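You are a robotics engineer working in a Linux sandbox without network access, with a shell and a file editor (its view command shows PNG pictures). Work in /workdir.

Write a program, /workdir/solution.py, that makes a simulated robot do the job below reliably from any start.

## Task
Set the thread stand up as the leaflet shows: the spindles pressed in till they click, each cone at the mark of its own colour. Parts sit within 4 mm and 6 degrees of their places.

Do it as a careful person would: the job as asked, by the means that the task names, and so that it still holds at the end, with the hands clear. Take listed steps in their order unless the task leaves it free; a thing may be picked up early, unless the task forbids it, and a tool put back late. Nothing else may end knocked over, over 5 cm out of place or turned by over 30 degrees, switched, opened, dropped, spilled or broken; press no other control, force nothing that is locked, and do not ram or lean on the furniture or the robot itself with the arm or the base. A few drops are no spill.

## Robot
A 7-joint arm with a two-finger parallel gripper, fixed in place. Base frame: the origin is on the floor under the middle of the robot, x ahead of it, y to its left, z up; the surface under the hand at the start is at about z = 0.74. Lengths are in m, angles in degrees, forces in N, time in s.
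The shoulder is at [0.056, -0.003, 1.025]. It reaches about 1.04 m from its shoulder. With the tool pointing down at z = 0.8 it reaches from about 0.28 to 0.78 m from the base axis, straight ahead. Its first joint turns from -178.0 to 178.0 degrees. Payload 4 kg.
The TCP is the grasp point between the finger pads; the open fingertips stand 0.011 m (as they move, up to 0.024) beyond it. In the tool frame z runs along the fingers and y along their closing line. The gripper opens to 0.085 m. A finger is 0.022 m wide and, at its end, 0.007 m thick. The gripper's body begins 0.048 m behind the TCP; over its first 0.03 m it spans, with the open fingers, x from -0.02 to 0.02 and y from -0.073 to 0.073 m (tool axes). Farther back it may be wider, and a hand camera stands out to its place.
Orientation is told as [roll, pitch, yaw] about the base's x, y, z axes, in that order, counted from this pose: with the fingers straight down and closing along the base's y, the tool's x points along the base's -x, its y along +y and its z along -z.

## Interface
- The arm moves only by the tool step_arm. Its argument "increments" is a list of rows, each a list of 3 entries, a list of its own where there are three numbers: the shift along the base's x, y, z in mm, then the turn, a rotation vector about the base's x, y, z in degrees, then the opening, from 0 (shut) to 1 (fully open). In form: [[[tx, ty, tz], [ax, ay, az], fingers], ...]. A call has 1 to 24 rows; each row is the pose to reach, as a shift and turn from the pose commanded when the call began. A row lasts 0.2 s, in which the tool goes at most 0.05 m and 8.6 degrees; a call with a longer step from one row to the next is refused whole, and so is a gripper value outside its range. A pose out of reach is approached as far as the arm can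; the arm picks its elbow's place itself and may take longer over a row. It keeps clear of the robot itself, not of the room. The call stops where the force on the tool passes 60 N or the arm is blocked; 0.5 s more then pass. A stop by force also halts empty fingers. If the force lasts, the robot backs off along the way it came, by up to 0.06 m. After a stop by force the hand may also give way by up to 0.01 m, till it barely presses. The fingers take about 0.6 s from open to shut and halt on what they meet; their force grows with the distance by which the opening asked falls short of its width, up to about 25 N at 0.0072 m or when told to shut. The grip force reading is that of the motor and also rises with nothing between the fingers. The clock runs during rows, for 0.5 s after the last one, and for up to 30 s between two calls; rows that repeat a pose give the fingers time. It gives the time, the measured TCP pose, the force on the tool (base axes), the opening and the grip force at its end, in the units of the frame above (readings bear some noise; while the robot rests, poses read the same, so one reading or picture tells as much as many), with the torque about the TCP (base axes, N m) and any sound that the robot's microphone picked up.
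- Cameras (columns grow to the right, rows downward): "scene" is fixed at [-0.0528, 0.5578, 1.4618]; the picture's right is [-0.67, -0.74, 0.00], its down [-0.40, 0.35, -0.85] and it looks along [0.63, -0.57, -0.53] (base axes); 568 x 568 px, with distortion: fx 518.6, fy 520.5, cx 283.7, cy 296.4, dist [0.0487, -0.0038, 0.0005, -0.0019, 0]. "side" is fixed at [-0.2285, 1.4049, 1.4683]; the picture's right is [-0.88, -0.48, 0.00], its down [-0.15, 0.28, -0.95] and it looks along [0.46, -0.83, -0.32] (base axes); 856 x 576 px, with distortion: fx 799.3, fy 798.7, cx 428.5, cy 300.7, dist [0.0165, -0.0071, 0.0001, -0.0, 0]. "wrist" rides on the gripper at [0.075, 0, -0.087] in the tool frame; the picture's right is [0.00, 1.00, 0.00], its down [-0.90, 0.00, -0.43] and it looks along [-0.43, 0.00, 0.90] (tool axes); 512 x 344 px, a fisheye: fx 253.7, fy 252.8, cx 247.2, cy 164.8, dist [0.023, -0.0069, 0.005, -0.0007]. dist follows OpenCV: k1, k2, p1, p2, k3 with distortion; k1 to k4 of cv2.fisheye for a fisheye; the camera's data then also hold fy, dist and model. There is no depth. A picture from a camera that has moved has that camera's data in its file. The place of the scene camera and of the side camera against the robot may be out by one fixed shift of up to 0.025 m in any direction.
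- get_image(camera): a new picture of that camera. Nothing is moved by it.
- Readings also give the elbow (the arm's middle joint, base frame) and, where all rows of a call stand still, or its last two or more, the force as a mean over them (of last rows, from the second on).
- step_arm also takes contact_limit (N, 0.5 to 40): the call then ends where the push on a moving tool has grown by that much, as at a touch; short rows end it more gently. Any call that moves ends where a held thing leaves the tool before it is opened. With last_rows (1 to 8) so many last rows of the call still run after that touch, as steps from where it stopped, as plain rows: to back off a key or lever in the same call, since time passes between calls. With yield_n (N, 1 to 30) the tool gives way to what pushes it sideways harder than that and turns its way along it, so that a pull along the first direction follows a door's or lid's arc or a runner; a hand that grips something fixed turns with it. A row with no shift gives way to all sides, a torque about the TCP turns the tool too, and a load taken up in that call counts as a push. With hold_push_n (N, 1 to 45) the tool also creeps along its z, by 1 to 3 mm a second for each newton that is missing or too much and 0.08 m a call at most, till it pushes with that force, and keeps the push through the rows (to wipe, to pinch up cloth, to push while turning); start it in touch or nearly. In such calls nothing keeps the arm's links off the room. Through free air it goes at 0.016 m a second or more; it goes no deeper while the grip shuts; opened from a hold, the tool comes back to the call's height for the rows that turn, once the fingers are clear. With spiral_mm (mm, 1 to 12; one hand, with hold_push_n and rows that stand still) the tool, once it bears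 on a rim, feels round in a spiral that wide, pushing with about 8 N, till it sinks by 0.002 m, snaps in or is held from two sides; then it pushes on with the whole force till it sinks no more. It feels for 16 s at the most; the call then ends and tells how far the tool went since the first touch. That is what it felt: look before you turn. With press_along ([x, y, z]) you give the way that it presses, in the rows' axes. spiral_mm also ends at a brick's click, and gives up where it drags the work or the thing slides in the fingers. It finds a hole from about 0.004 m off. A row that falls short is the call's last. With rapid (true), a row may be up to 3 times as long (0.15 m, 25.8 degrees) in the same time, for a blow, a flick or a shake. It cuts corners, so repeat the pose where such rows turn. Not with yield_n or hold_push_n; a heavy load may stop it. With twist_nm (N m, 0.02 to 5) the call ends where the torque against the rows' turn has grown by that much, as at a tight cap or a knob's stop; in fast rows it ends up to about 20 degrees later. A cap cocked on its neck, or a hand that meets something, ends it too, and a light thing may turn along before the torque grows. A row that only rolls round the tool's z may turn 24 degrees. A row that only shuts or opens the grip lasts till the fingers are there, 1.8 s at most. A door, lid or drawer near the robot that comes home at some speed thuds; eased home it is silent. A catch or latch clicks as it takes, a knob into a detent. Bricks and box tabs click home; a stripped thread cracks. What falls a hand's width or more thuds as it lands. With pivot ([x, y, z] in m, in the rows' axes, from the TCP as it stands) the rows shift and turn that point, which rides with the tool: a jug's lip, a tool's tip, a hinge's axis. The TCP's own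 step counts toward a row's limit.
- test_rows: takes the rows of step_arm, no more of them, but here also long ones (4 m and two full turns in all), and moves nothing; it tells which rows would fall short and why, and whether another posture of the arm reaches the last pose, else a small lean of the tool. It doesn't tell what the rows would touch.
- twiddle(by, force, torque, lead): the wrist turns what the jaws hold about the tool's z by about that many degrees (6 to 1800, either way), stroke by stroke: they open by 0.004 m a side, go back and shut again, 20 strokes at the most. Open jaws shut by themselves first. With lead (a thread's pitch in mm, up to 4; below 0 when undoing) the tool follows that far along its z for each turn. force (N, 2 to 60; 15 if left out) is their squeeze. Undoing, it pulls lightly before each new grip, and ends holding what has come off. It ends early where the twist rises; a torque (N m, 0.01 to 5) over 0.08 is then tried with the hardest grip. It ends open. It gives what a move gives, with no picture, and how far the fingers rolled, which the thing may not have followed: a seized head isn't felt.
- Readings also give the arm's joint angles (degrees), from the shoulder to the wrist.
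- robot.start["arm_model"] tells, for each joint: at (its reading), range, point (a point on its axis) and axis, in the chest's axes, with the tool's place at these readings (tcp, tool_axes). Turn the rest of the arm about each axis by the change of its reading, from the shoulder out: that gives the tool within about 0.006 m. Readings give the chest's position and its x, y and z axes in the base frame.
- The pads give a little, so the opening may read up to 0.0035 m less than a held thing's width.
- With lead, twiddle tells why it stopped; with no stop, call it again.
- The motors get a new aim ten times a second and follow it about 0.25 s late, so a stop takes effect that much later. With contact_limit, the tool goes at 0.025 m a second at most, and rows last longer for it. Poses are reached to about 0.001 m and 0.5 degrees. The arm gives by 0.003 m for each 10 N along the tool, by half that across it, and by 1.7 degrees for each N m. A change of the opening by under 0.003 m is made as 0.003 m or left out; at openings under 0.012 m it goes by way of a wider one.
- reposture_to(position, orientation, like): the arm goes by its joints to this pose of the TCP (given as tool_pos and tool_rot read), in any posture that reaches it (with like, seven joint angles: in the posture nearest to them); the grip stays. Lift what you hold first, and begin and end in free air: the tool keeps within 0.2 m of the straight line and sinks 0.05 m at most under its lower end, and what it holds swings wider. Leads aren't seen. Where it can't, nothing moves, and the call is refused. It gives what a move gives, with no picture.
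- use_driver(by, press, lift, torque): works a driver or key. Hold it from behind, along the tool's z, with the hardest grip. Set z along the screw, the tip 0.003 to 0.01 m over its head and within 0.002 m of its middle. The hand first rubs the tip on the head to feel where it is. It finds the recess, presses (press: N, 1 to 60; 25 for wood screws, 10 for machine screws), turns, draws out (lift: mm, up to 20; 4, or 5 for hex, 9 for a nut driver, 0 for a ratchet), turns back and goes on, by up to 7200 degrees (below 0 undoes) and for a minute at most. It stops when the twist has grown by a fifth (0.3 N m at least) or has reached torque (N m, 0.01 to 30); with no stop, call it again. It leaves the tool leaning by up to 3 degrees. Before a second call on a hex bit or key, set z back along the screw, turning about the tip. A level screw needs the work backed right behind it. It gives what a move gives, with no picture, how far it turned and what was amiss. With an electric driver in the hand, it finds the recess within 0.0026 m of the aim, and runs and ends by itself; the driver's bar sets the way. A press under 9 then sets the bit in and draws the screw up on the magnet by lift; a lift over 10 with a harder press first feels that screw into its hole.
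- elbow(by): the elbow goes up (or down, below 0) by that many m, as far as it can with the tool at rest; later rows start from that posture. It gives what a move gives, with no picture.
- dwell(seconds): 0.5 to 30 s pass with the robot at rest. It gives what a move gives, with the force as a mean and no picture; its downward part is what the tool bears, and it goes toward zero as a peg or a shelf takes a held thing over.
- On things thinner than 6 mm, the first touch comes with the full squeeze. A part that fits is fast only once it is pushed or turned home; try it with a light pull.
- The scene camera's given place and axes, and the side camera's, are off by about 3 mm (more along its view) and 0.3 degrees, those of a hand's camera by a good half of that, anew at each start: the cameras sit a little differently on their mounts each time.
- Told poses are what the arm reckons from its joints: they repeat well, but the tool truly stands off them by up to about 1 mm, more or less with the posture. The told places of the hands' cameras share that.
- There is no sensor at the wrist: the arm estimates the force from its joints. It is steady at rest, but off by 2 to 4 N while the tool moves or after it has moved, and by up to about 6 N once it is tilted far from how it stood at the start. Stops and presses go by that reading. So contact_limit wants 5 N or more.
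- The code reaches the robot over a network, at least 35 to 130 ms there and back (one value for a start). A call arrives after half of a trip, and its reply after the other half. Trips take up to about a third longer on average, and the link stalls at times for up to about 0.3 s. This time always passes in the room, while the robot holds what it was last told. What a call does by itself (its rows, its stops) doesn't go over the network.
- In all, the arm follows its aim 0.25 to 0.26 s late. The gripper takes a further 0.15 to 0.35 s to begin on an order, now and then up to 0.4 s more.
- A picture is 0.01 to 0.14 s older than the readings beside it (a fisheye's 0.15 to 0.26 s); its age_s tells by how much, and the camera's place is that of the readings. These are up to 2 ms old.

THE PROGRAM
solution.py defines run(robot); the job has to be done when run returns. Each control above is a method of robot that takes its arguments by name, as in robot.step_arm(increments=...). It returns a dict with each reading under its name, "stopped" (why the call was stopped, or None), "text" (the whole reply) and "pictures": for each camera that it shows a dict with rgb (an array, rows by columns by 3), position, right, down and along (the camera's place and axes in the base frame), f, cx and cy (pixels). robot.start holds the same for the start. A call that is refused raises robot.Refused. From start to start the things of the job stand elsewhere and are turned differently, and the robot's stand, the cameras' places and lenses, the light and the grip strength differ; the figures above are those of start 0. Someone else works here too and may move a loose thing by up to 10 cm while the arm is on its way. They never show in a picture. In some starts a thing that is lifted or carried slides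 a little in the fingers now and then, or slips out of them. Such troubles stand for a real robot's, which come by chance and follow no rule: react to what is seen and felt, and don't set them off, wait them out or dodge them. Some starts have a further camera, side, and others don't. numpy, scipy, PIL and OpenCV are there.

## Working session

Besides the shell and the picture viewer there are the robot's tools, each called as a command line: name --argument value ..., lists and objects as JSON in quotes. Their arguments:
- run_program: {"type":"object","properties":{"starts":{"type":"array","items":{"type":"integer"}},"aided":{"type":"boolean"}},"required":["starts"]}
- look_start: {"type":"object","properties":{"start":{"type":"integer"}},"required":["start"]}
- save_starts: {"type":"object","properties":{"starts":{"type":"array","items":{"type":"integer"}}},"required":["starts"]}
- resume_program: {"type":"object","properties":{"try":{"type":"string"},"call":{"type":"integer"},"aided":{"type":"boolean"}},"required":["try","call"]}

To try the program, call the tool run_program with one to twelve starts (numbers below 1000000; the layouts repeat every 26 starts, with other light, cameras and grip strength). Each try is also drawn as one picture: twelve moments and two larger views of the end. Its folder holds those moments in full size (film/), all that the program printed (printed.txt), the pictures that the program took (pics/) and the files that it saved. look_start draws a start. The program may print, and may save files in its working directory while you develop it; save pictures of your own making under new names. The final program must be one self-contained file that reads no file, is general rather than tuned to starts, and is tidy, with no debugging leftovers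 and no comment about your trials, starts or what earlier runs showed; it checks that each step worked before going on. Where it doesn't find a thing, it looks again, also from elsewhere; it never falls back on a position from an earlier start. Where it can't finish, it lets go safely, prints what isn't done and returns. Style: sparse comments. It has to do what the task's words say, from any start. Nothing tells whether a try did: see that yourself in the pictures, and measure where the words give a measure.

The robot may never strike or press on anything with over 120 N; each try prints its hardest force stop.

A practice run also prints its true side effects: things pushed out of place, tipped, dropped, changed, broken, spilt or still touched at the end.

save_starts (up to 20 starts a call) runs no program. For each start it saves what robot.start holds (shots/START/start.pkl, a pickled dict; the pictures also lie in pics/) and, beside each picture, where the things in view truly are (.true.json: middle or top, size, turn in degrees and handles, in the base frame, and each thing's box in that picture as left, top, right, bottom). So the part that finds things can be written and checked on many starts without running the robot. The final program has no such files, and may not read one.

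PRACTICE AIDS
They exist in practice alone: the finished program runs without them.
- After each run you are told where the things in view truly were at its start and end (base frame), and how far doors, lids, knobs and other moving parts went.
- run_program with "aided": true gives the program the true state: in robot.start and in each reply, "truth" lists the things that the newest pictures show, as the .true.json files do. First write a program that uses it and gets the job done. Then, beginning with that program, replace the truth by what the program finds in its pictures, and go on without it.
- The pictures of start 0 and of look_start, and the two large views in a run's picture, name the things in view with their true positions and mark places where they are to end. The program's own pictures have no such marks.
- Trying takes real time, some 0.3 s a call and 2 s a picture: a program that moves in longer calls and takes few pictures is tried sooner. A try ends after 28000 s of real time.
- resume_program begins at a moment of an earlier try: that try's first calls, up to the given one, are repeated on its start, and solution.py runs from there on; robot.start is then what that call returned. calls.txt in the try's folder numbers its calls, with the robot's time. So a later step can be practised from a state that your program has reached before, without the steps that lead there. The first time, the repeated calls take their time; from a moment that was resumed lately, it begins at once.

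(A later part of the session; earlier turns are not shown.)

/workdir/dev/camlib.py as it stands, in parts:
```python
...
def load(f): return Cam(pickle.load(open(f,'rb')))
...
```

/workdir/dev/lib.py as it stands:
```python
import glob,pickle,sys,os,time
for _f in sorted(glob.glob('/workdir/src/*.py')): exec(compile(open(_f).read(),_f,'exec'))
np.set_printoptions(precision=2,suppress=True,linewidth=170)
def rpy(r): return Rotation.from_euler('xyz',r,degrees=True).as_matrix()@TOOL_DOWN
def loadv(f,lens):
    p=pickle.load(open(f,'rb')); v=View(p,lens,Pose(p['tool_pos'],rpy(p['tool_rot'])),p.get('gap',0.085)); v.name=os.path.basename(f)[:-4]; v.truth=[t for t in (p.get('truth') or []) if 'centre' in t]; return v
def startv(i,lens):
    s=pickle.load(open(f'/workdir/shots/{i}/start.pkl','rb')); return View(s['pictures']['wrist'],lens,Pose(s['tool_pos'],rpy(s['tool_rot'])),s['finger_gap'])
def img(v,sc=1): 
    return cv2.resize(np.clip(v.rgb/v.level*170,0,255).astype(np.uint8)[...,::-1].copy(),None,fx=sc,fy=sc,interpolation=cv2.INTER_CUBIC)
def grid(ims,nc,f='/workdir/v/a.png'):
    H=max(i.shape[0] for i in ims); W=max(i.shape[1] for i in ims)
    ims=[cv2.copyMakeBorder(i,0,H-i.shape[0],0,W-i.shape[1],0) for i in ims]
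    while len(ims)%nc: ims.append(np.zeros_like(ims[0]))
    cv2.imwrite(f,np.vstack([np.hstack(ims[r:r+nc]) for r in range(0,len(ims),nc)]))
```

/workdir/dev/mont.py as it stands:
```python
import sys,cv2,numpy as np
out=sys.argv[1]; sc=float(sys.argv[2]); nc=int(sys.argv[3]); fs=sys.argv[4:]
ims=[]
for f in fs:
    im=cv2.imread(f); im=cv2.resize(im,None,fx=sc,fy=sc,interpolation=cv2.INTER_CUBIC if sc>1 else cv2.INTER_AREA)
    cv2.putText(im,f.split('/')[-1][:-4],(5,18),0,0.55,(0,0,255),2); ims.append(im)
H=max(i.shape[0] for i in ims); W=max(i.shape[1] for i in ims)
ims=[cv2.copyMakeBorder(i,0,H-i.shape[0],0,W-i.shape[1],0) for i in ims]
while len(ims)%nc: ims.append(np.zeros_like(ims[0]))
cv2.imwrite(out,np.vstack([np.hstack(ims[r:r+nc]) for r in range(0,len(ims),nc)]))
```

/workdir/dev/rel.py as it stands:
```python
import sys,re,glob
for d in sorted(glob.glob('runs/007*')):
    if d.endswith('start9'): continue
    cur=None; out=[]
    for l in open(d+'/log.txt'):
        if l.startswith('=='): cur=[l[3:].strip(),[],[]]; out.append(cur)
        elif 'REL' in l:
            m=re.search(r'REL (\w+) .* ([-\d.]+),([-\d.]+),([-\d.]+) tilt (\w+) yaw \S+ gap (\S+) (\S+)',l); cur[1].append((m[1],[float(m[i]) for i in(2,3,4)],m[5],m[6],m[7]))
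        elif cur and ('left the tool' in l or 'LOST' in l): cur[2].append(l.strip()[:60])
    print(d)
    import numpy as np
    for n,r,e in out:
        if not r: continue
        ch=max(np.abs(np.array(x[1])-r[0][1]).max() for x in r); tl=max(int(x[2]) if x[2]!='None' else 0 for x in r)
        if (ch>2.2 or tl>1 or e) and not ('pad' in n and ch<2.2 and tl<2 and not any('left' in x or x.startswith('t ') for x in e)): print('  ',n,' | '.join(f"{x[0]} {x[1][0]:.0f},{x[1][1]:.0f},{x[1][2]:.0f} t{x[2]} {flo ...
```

View /workdir/start0/pics/000_scene.png

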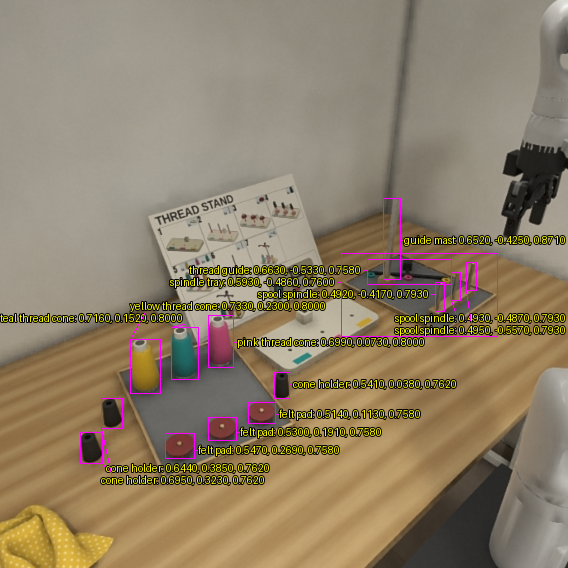

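```bash
cd /workdir && python dev/mont.py v/a.png 1 3 runs/007_start2/sv{0,1,2,3,4}.png runs/007_start2/cal0.png runs/007_start2/cal1.png runs/007_start2/cal2.png runs/007_start2/cal3.png && python tab.py | cut -c1-260
```

```text
0 tool 313,-337,1070 chest 0,0,1025 3 | ho 541,38 695,323 644,385 | pad 530,191 | mast 652,-425 y-89 | sp 493,-487 | gd 663,-533 y-140 | base  | P 699,73 | T 716,152 | Y 733,230 
1 tool 432,-156,1134 chest 0,0,1025 3 | ho 506,8 636,202 683,322 | pad 530,191 | mast 660,-434 y-94 | sp 497,-484 | gd 568,-488 y-94 | base 628,-150 y-90 | P 690,89 | T 719,201 | Y 792,294 
2 tool 319,331,1086 chest -0,0,1025 3 | ho 562,165 594,433 531,439 | pad 530,241 | mast 646,-390 y-81 | sp 497,-475 | gd 568,-463 y-81 | base  | P 699,124 | T 716,202 | Y 764,265 
3 tool 452,86,1064 chest -0,0,1025 3 | ho 513,82 601,250 664,400 | pad 530,241 | mast 664,-391 y-82 | sp 514,-474 | gd 585,-464 y-82 | base 628,-100 y-90 | P 617,162 | T 716,202 | Y 739,275 
4 tool 439,-42,1132 chest -0,-0,1025 3 | ho 418,209 625,386 618,467 | pad 530,341 | mast 652,-271 y-87 | sp 495,-339 | gd 567,-335 y-87 | base 628,0 y-90 | P 700,223 | T 703,280 | Y 733,380 
5 tool 391,-320,1108 chest -0,-0,1025 3 | ho 502,86 637,324 608,411 | pad 530,241 | mast 677,-403 y-89 | sp 518,-465 | gd 590,-464 y-89 | base  | P 705,115 | T 610,171 | Y 770,260 
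6 tool 384,-180,1114 chest 0,0,1025 3 | ho 494,-31 618,223 656,266 | pad 530,241 | mast 671,-371 y-79 | sp 525,-460 | gd 596,-446 y-79 | base 628,-100 y-90 | P 711,142 z0.8 y-157.0 t41 | T 716,203 z0.801 y-102.0 t2 | Y 733,280 
7 tool 458,-40,1099 chest -0,0,1025 3 | ho 495,10 627,274 611,395 | pad 530,241 | mast 661,-356 y-81 | sp 512,-440 | gd 583,-429 y-81 | base 628,-100 y-90 | P 614,125 | T 716,202 | Y 733,280 
8 tool 440,174,1125 chest 0,0,1025 3 | ho 538,57 z0.773 y11.0 t16 632,224 642,341 | pad 528,170 | mast 645,-431 y-79 | sp 500,-520 | gd 570,-507 y-79 | base  | P 718,90 | T 718,170 | Y 718,250 
9 tool 341,-315,1072 chest 0,0,1025 3 | ho 536,-5 643,247 657,371 | pad 581,241 | mast 705,-380 y-91 | sp 544,-437 | gd 615,-438 y-91 | base  | P 749,123 | T 766,202 | Y 764,274 z0.769 y55.0 t96 
10 tool 417,54,1091 chest 0,0,1025 3 | ho 475,-38 676,270 610,434 | pad 530,241 | mast 645,-365 y-77 | sp 503,-460 | gd 573,-443 y-77 | base 628,-100 y-90 | P 699,124 | T 716,202 | Y 733,280 
11 tool 454,298,1060 chest 0,-0,1025 3 | ho 602,194 617,478 531,480 | pad 530,291 | mast 690,-351 y-97 | sp 524,-391 | gd 595,-400 y-97 | base  | P 699,174 | T 716,252 | Y 733,330 
12 tool 460,5,1101 chest 0,-0,1025 3 | ho 515,76 654,273 606,437 | pad 530,242 | mast 680,-347 y-78 | sp 536,-439 | gd 606,-424 y-78 | base 628,-100 y-90 | P 699,124 | T 613,163 | Y 714,242 z0.769 y100.0 t96 
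13 tool 417,271,1098 chest 0,-0,1025 3 | ho 395,85 649,298 513,412 | pad 530,241 | mast 677,-392 y-83 | sp 525,-470 | gd 597,-462 y-83 | base  | P 699,123 | T 716,202 | Y 733,280 
14 tool 371,272,1088 chest -0,-0,1025 3 | ho 504,63 643,339 629,501 | pad 530,341 | mast 675,-279 y-82 | sp 525,-362 | gd 596,-352 y-82 | base  | P 753,104 z0.762 y-33.0 t95 | T 716,302 | Y 733,380 
15 tool 328,-282,1141 chest -0,-0,1025 3 | ho 601,194 637,422 562,484 | pad 530,291 | mast 677,-349 y-94 | sp 514,-399 | gd 671,-456 y-145 | base  | P 699,174 | T 716,252 | Y 713,304 z0.768 y-89.0 t95 
16 tool 364,96,1142 chest -0,-0,1025 3 | ho 512,53 562,464 670,472 | pad 530,291 | mast 657,-299 y-79 | sp 511,-388 | gd 581,-375 y-79 | base  | P 699,174 | T 716,252 | Y 733,330 
17 tool 483,-74,1100 chest 0,0,1025 3 | ho 481,86 660,256 701,353 | pad 530,241 | mast 659,-372 y-86 | sp 503,-441 | gd 575,-437 y-86 | base 628,-100 y-90 | P 745,153 z0.769 y-32.0 t96 | T 688,173 | Y 733,280 
18 tool 491,-20,1071 chest -0,0,1025 3 | ho 368,76 677,334 571,369 | pad 530,191 | mast 666,-415 y-77 | sp 523,-509 | gd 593,-493 y-77 | base 628,-150 y-90 | P 741,100 z0.769 y152.0 t96 | T 717,152 | Y 733,230 
19 tool 441,-130,1088 chest 0,0,1025 3 | ho 484,-43 618,173 555,382 | pad 530,191 | mast 662,-409 y-81 | sp 513,-493 | gd 584,-482 y-81 | base 628,-150 y-90 | P 709,65 | T 716,152 | Y 733,230 
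20 tool 421,53,1118 chest -0,-0,1025 3 | ho 515,27 601,239 676,289 | pad 530,241 | mast 679,-359 y-79 | sp 534,-448 | gd 604,-435 y-79 | base 628,-100 y-90 | P 750,2 z0.763 y165.0 t96 | T 716,202 | Y 753,268 
21 tool 350,298,1088 chest -0,0,1025 3 | ho 563,136 635,324 626,437 | pad 530,241 | mast 665,-366 y-77 | sp 522,-459 | gd 592,-443 y-77 | base  | P 699,123 | T 716,202 | Y 733,280 
22 tool 446,-111,1039 chest 0,0,1025 3 | ho 470,92 634,249 576,428 | pad 530,241 | mast 658,-396 y-85 | sp 505,-471 | gd 576,-465 y-85 | base 628,-100 y-90 | P 699,123 | T 716,202 | Y 735,274 
23 tool 397,231,1096 chest 0,-0,1025 3 | ho 481,58 625,239 635,373 | pad 530,191 | mast 670,-410 y-78 | sp 526,-502 | gd 597,-487 y-78 | base  | P 699,73 | T 716,152 | Y 752,222 
24 tool 445,-312,1051 chest -0,0,1025 3 | ho 492,-14 635,390 565,390 | pad 530,241 | mast 664,-368 y-75 | sp 524,-467 | gd 594,-449 y-75 | base 628,-100 y-90 | P 699,123 | T 716,202 | Y 771,264 
25 tool 403,152,1142 chest 0,0,1025 3 | ho 563,276 610,350 673,413 | pad 530,341 | mast 668,-259 y-74 | sp 530,-360 | gd 599,-340 y-74 | base  | P 700,223 | T 716,302 | Y 733,380 
{'name': 'cone holder', 'centre': [0.673, 0.413, 0.768], 'size': [0.032, 0.03, 0.045], 'yaw': 88.0, 'tilt': 0, 'foot_top_z': [0.746, 0.791], 'box': [114, 435, 138, 469]}
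{'name': 'felt pad', 'centre': [0.547, 0.419, 0.758], 'size': [0.05, 0.048, 0.006], 'yaw': -102.0, 'tilt': 0, 'foot_top_z': [0.755, 0.761], 'box': [167, 486, 204, 523]}
{'name': 'guide mast', 'centre': [0.668, -0.259, 0.871], 'size': [0.012, 0.012, 0.25], 'yaw': -74.0, 'tilt': 0, 'foot_top_z': [0.746, 0.996], 'box': [347, 140, 363, 234]}
{'name': 'pink thread cone', 'centre': [0.7, 0.223, 0.8], 'size': [0.054, 0.054, 0.108], 'yaw': -102.0, 'tilt': 0, 'foot_top_z': [0.746, 0.854], 'box': [180, 325, 213, 382]}
{'name': 'spindle tray', 'centre': [0.621, -0.441, 0.76], 'size': [0.25, 0.31, 0.041], 'yaw': -75.0, 'tilt': 0, 'foot_top_z': [0.74, 0.781], 'box': [247, 171, 370, 242]}
{'name': 'spool spindle', 'centre': [0.511, -0.292, 0.793], 'size': [0.009, 0.009, 0.094], 'yaw': -74.0, 'tilt': 0, 'foot_top_z': [0.746, 0.84], 'box': [418, 225, 429, 256]}
{'name': 'teal thread cone', 'centre': [0.716, 0.302, 0.8], 'size': [0.054, 0.054, 0.108], 'yaw': -102.0, 'tilt': 0, 'foot_top_z': [0.746, 0.854], 'box': [139, 349, 175, 408]}
{'name': 'thread guide', 'centre': [0.599, -0.34, 0.758], 'size': [0.222, 0.081, 0.024], 'yaw': -74.0, 'tilt': 0, 'foot_top_z': [0.746, 0.77], 'box': [389, 211, 417, 268]}
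{'name': 'yellow thread cone', 'centre': [0.733, 0.38, 0.8], 'size': [0.054, 0.054, 0.108], 'yaw': -102.0, 'tilt': 0, 'foot_top_z': [0.746, 0.854], 'box': [91, 376, 134, 437]}
{'name': 'thread stand base', 'centre': [0.628, -0.1, 0.763], 'size': [0.3, 0.13, 0.047], 'yaw': -90.0, 'tilt': 0, 'foot_top_z': [0.74, 0.787], 'box': [209, 242, 307, 352]}
{'name': 'pink napkin', 'centre': [0.355, 0.631, 0.76], 'corners': [[0.414, 0.551, 0.752], [0.378, 0.706, 0.741], [0.329, 0.683, 0.76], [0.331, 0.584, 0.765]], 'top_z': 0.795, 'own_corners': [[0.352, 0.619, 0.74], [0.341, 0.578, 0.741], [0.415, 0.574, 0.741], 
{'name': 'cone tray', 'centre': [0.633, 0.169, 0.752], 'size': [0.25, 0.31, 0.024], 'yaw': -102.0, 'tilt': 0, 'foot_top_z': [0.74, 0.764], 'box': [134, 202, 294, 322]}
```

View /workdir/v/a.png

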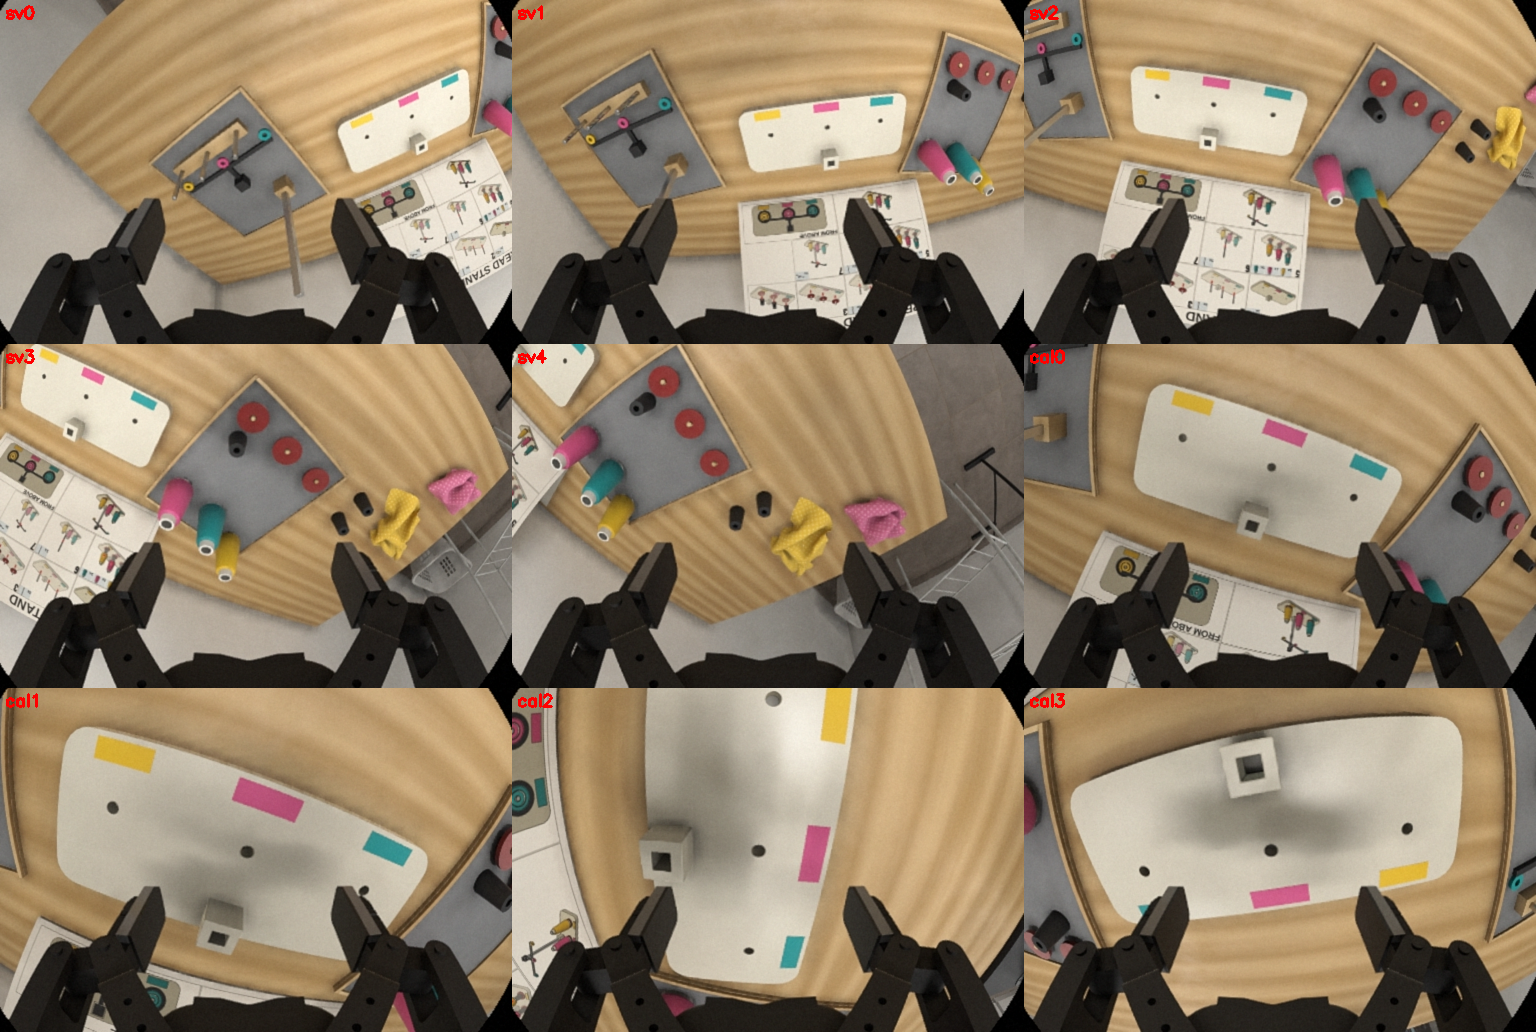

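```bash
cd /workdir && D=runs/007_start2; python dev/mont.py v/a.png 1 3 $D/00_0{a,b,c,d,e,g}.png $D/03_0{a,b,c,d,e,g}.png && python dev/mont.py v/b.png 1 3 $D/06_0{a,b,c,d,e,g}.png $D/09_0{a,b,c,d,e,g}.png && python dev/mont.py v/c.png 1 3 $D/12_0{a,c,d,f,g,h}.png $D/13_0{a,c,d,e,g,h}.png
```

```text
[ WARN:0@0.048] global loadsave.cpp:275 findDecoder imread_('runs/007_start2/03_0e.png'): can't open/read file: check file path/integrity
Traceback (most recent call last):
  File "/workdir/dev/mont.py", line 5, in <module>
    im=cv2.imread(f); im=cv2.resize(im,None,fx=sc,fy=sc,interpolation=cv2.INTER_CUBIC if sc>1 else cv2.INTER_AREA)
                         ~~~~~~~~~~^^^^^^^^^^^^^^^^^^^^^^^^^^^^^^^^^^^^^^^^^^^^^^^^^^^^^^^^^^^^^^^^^^^^^^^^^^^^^^^
cv2.error: OpenCV(4.12.0) /io/opencv/modules/imgproc/src/resize.cpp:4208: error: (-215:Assertion failed) !ssize.empty() in function 'resize'
```

View /workdir/v/a.png

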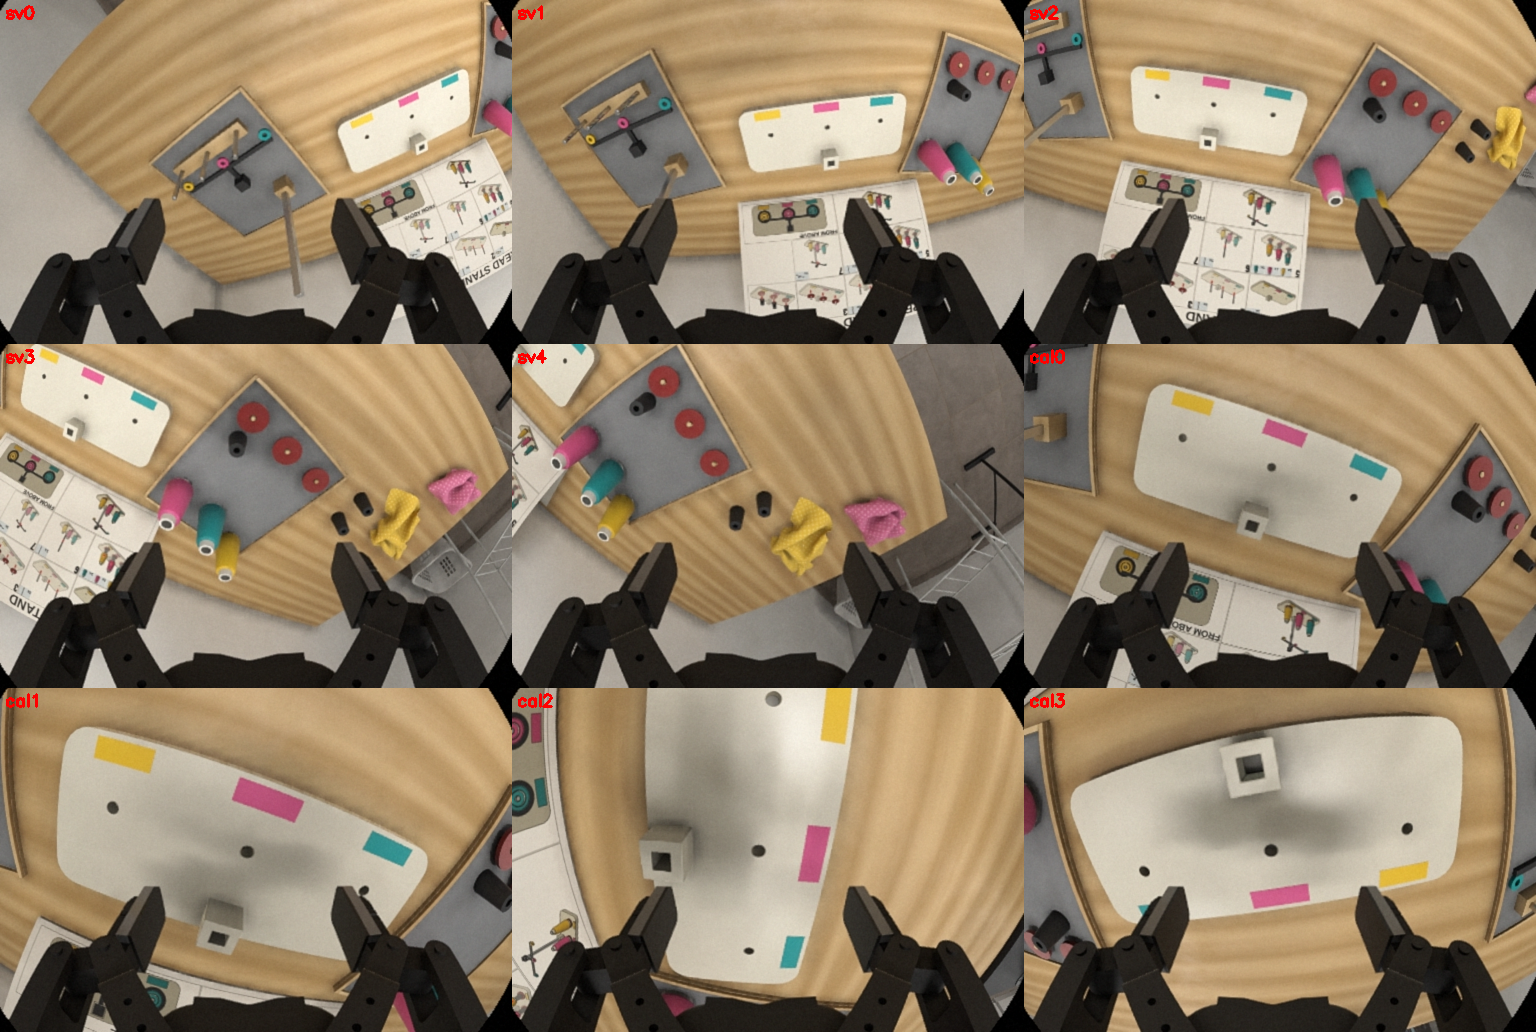

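View /workdir/v/b.png

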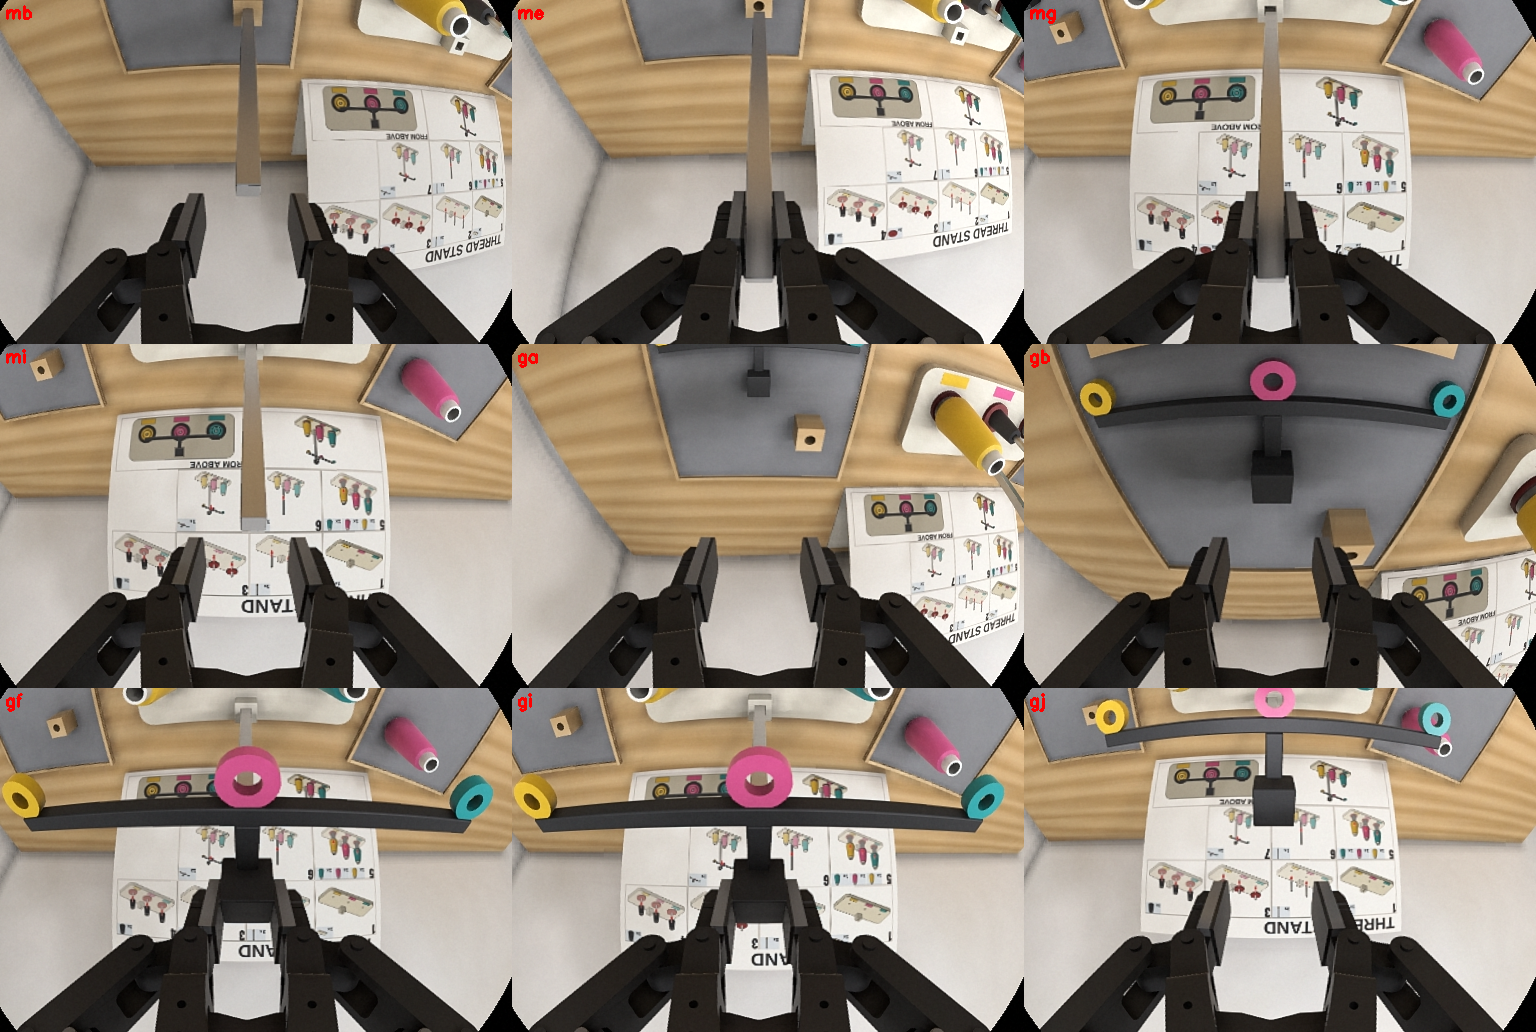

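View /workdir/v/c.png

```text
The path /workdir/v/c.png does not exist. Please provide a valid path.
```

```bash
cd /workdir && D=runs/007_start2; ls $D/*.pkl | xargs -n1 basename | tr '\n' ' '; D=runs/007_start3; ls $D/*.pkl | xargs -n1 basename | tr '\n' ' ';  python dev/mont.py v/a.png 1 3 $D/00_0{a,b,c,d,e,g}.png $D/06_0{a,b,c,d,e,g}.png; python dev/mont.py v/b.png 1 3 $D/09_0{a,b,c,d,e,g}.png runs/006_start1/p0*.png
```

```text
00_0a.pkl 00_0b.pkl 00_0c.pkl 00_0d.pkl 00_0e.pkl 00_0f.pkl 00_0g.pkl 01_0a.pkl 01_0b.pkl 01_0c.pkl 01_0d.pkl 01_0e.pkl 01_0f.pkl 01_0g.pkl 02_0a.pkl 02_0b.pkl 02_0c.pkl 02_0d.pkl 02_0e.pkl 02_0f.pkl 02_0g.pkl 03_0a.pkl 03_0b.pkl 03_0c.pkl 03_0d.pkl 03_0x.pkl 03_1a.pkl 03_2a.pkl 03_2b.pkl 03_2c.pkl 03_2d.pkl 03_2x.pkl 04_0a.pkl 04_1a.pkl 04_1b.pkl 04_1c.pkl 04_1d.pkl 04_1e.pkl 04_1f.pkl 04_1g.pkl 05_0a.pkl 05_0b.pkl 05_0c.pkl 05_0d.pkl 05_0e.pkl 05_0f.pkl 05_0g.pkl 06_0a.pkl 06_0b.pkl 06_0c.pkl 06_0d.pkl 06_0e.pkl 06_0f.pkl 06_0g.pkl 07_0a.pkl 07_0b.pkl 07_0c.pkl 07_0d.pkl 07_0e.pkl 07_0f.pkl 07_0g.pkl 08_0a.pkl 08_0b.pkl 08_0c.pkl 08_0d.pkl 08_0e.pkl 08_0f.pkl 08_0g.pkl 09_0a.pkl 09_0b.pkl 09_0c.pkl 09_0d.pkl 09_0x.pkl 09_1a.pkl 09_1b.pkl 09_1c.pkl 09_1d.pkl 09_1e.pkl 09_1f.pkl 09_1g.pkl 10_0a.pkl 10_0b.pkl 10_0c.pkl 10_0d.pkl 10_0e.pkl 10_0f.pkl 10_0g.pkl 11_0a.pkl 11_0b.pkl 11_0c.pkl 11_0d.pkl 11_0e.pkl 11_0f.pkl 11_0g.pkl 12_0a.pkl 12_0b.pkl 12_0c.pkl 12_0d.pkl 12_0e.pkl 12_0f.pkl 12_0g.pkl 12_0h.pkl 12_0i.pkl 13_0a.pkl 13_0b.pkl 13_0c.pkl 13_0d.pkl 13_0e.pkl 13_0f.pkl 13_0g.pkl 13_0h.pkl cal0.pkl cal1.pkl cal2.pkl cal3.pkl cal4.pkl end.pkl sc.pkl sv0.pkl sv1.pkl sv2.pkl sv3.pkl sv4.pkl 00_0a.pkl 00_0b.pkl 00_0c.pkl 00_0d.pkl 00_0e.pkl 00_0f.pkl 00_0g.pkl 01_0a.pkl 01_0b.pkl 01_0c.pkl 01_0d.pkl 01_0e.pkl 01_0f.pkl 01_0g.pkl 02_0a.pkl 02_0b.pkl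 02_0c.pkl 02_0d.pkl 02_0e.pkl 02_0f.pkl 02_0g.pkl 03_0a.pkl 03_0b.pkl 03_0c.pkl 03_0d.pkl 03_0x.pkl 03_1a.pkl 03_2a.pkl 03_2b.pkl 03_2c.pkl 03_2d.pkl 03_2e.pkl 03_2x.pkl 04_0a.pkl 04_0b.pkl 04_0c.pkl 04_0d.pkl 04_0x.pkl 04_1a.pkl 04_1b.pkl 04_1c.pkl 04_1d.pkl 04_1e.pkl 04_1f.pkl 04_1g.pkl 05_0a.pkl 05_0b.pkl 05_0c.pkl 05_0d.pkl 05_0e.pkl 05_0f.pkl 05_0g.pkl 06_0a.pkl 06_0b.pkl 06_0c.pkl 06_0d.pkl 06_0e.pkl 06_0f.pkl 06_0g.pkl 07_0a.pkl 07_0b.pkl 07_0c.pkl 07_0d.pkl 07_0e.pkl 07_0f.pkl 07_0g.pkl 08_0a.pkl 08_0b.pkl 08_0c.pkl 08_0d.pkl 08_0e.pkl 08_0f.pkl 08_0g.pkl 09_0a.pkl 09_0b.pkl 09_0c.pkl 09_0d.pkl 09_0e.pkl 09_0f.pkl 09_0g.pkl 10_0a.pkl 10_0b.pkl 10_0c.pkl 10_0d.pkl 10_0e.pkl 10_0f.pkl 10_0g.pkl 11_0a.pkl 11_0b.pkl 11_0c.pkl 11_0d.pkl 11_0e.pkl 11_0f.pkl 11_0g.pkl 12_0a.pkl 12_0b.pkl 12_0c.pkl 12_0d.pkl 12_0e.pkl 12_0f.pkl 12_0g.pkl 12_0h.pkl 12_0i.pkl 13_0a.pkl 13_0b.pkl 13_0c.pkl 13_0d.pkl 13_0e.pkl 13_0f.pkl 13_0g.pkl 13_0h.pkl cal0.pkl cal1.pkl cal2.pkl cal3.pkl cal4.pkl end.pkl sc.pkl sv0.pkl sv1.pkl sv2.pkl sv3.pkl sv4.pkl 
```

View /workdir/v/a.png

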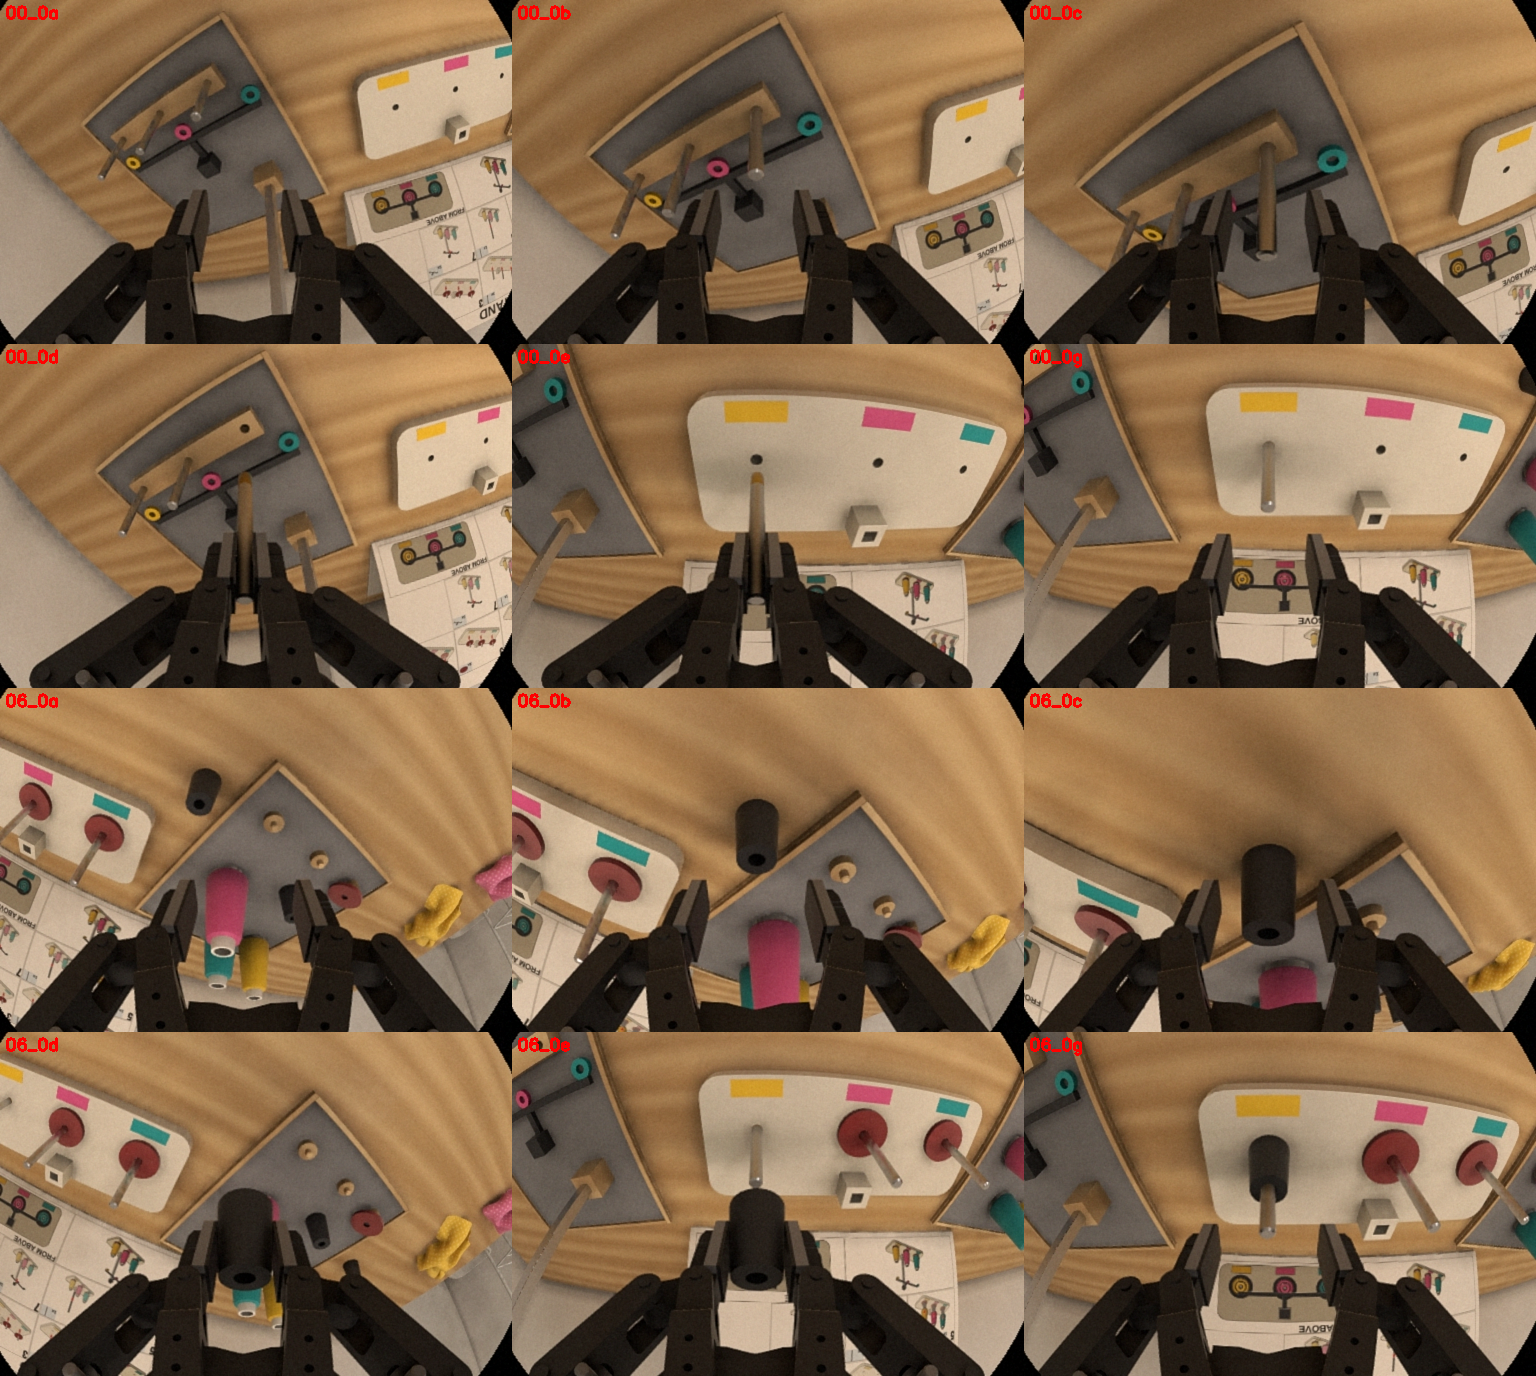

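View /workdir/v/b.png

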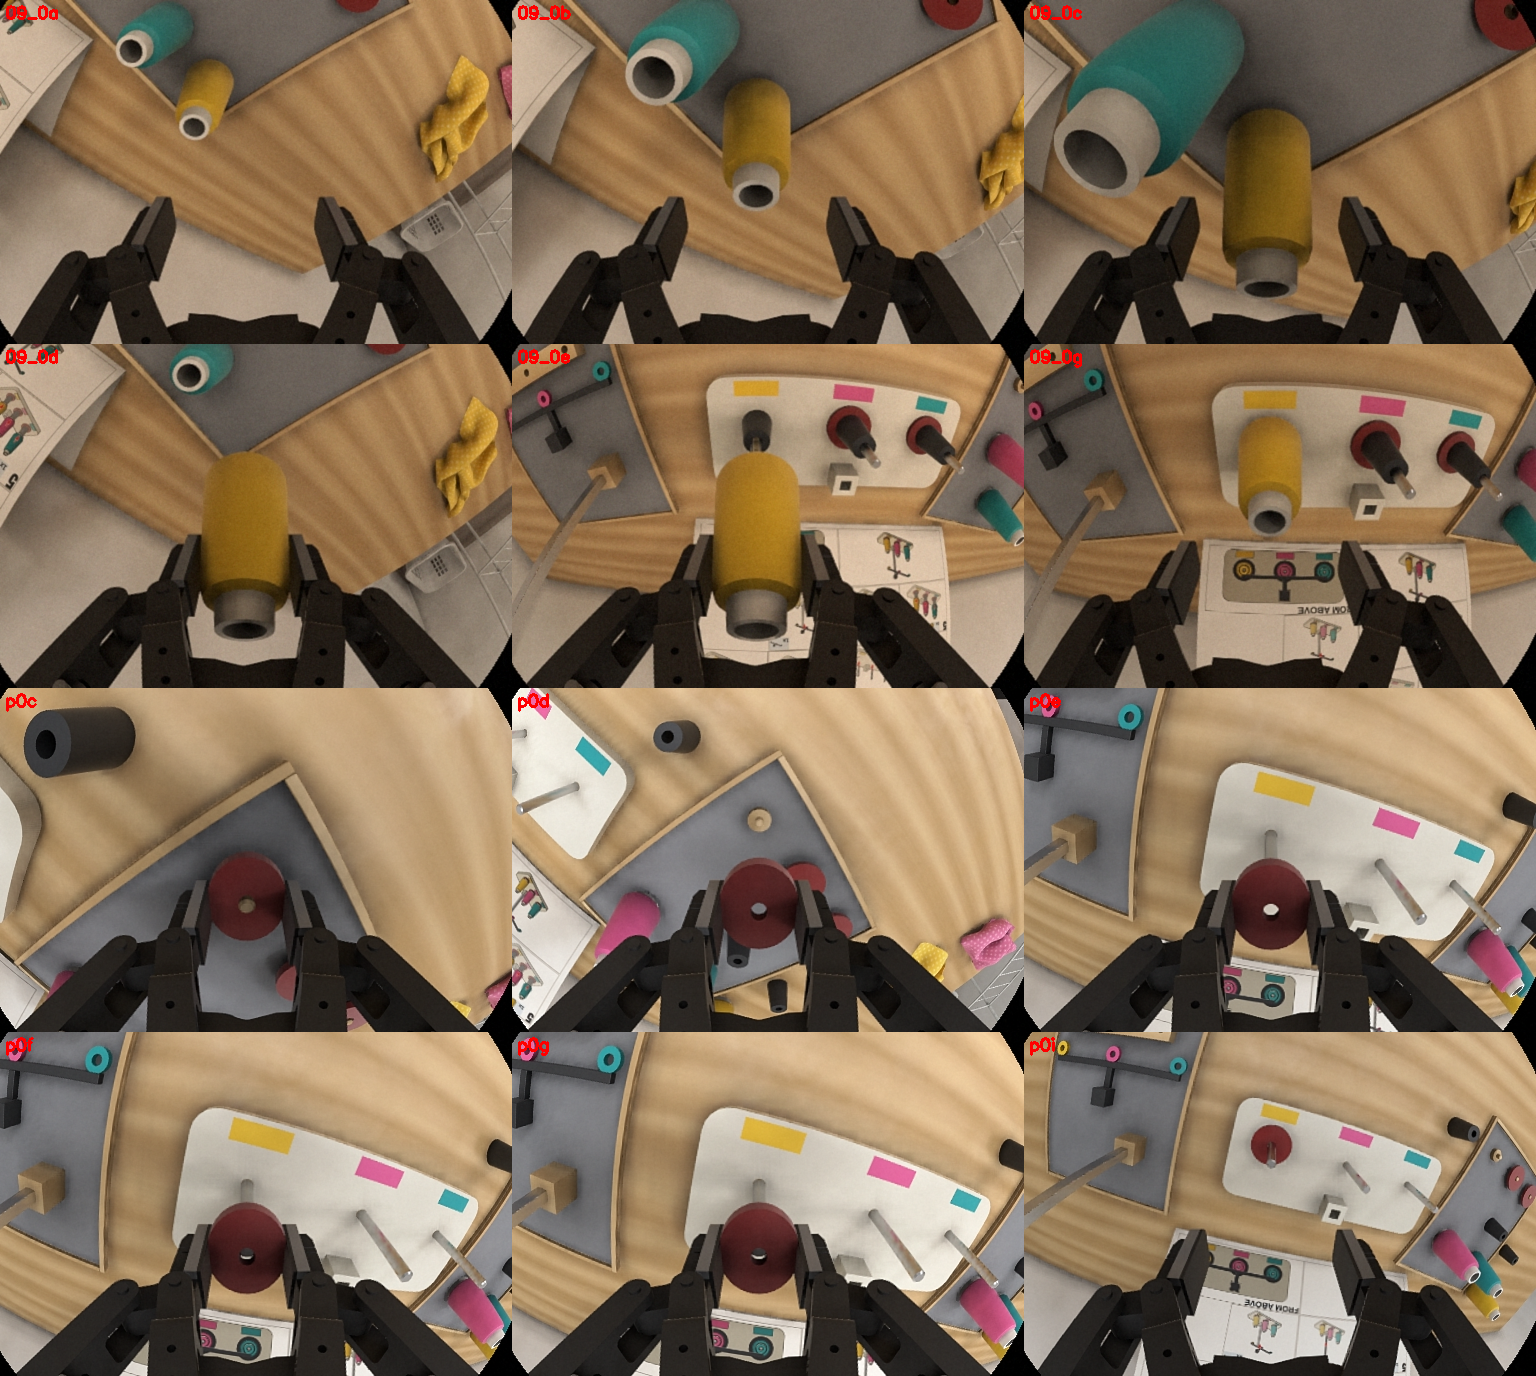

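```bash
cd /workdir && cat > dev/z1.py <<'E'
from lib import *
def crop(f,x,y,w,h,s):
    p=pickle.load(open(f'/workdir/runs/{f}.pkl','rb')); im=p['rgb'][y:y+h,x:x+w,::-1]
    im=np.clip(255*(im/im.max())**0.75,0,255).astype(np.uint8)
    return cv2.resize(im,None,fx=s,fy=s,interpolation=cv2.INTER_CUBIC)
grid([crop('007_start1/00_0f',200,115,100,165,3),crop('007_start1/00_0g',200,50,100,165,3),crop('007_start1/09_0c',150,70,200,248,2),crop('007_start1/10_0g',150,50,200,248,2),
 crop('007_start1/12_0f',200,0,100,165,3),crop('007_start1/13_0b',170,0,165,165,3),crop('007_start1/06_0c',180,120,130,165,3),crop('007_start1/cal3',160,20,165,165,3)],4)
E
cd dev && python z1.py; python rel.py 2>&1 | tail -40 | cut -c1-220
```

```text
(no output)
```

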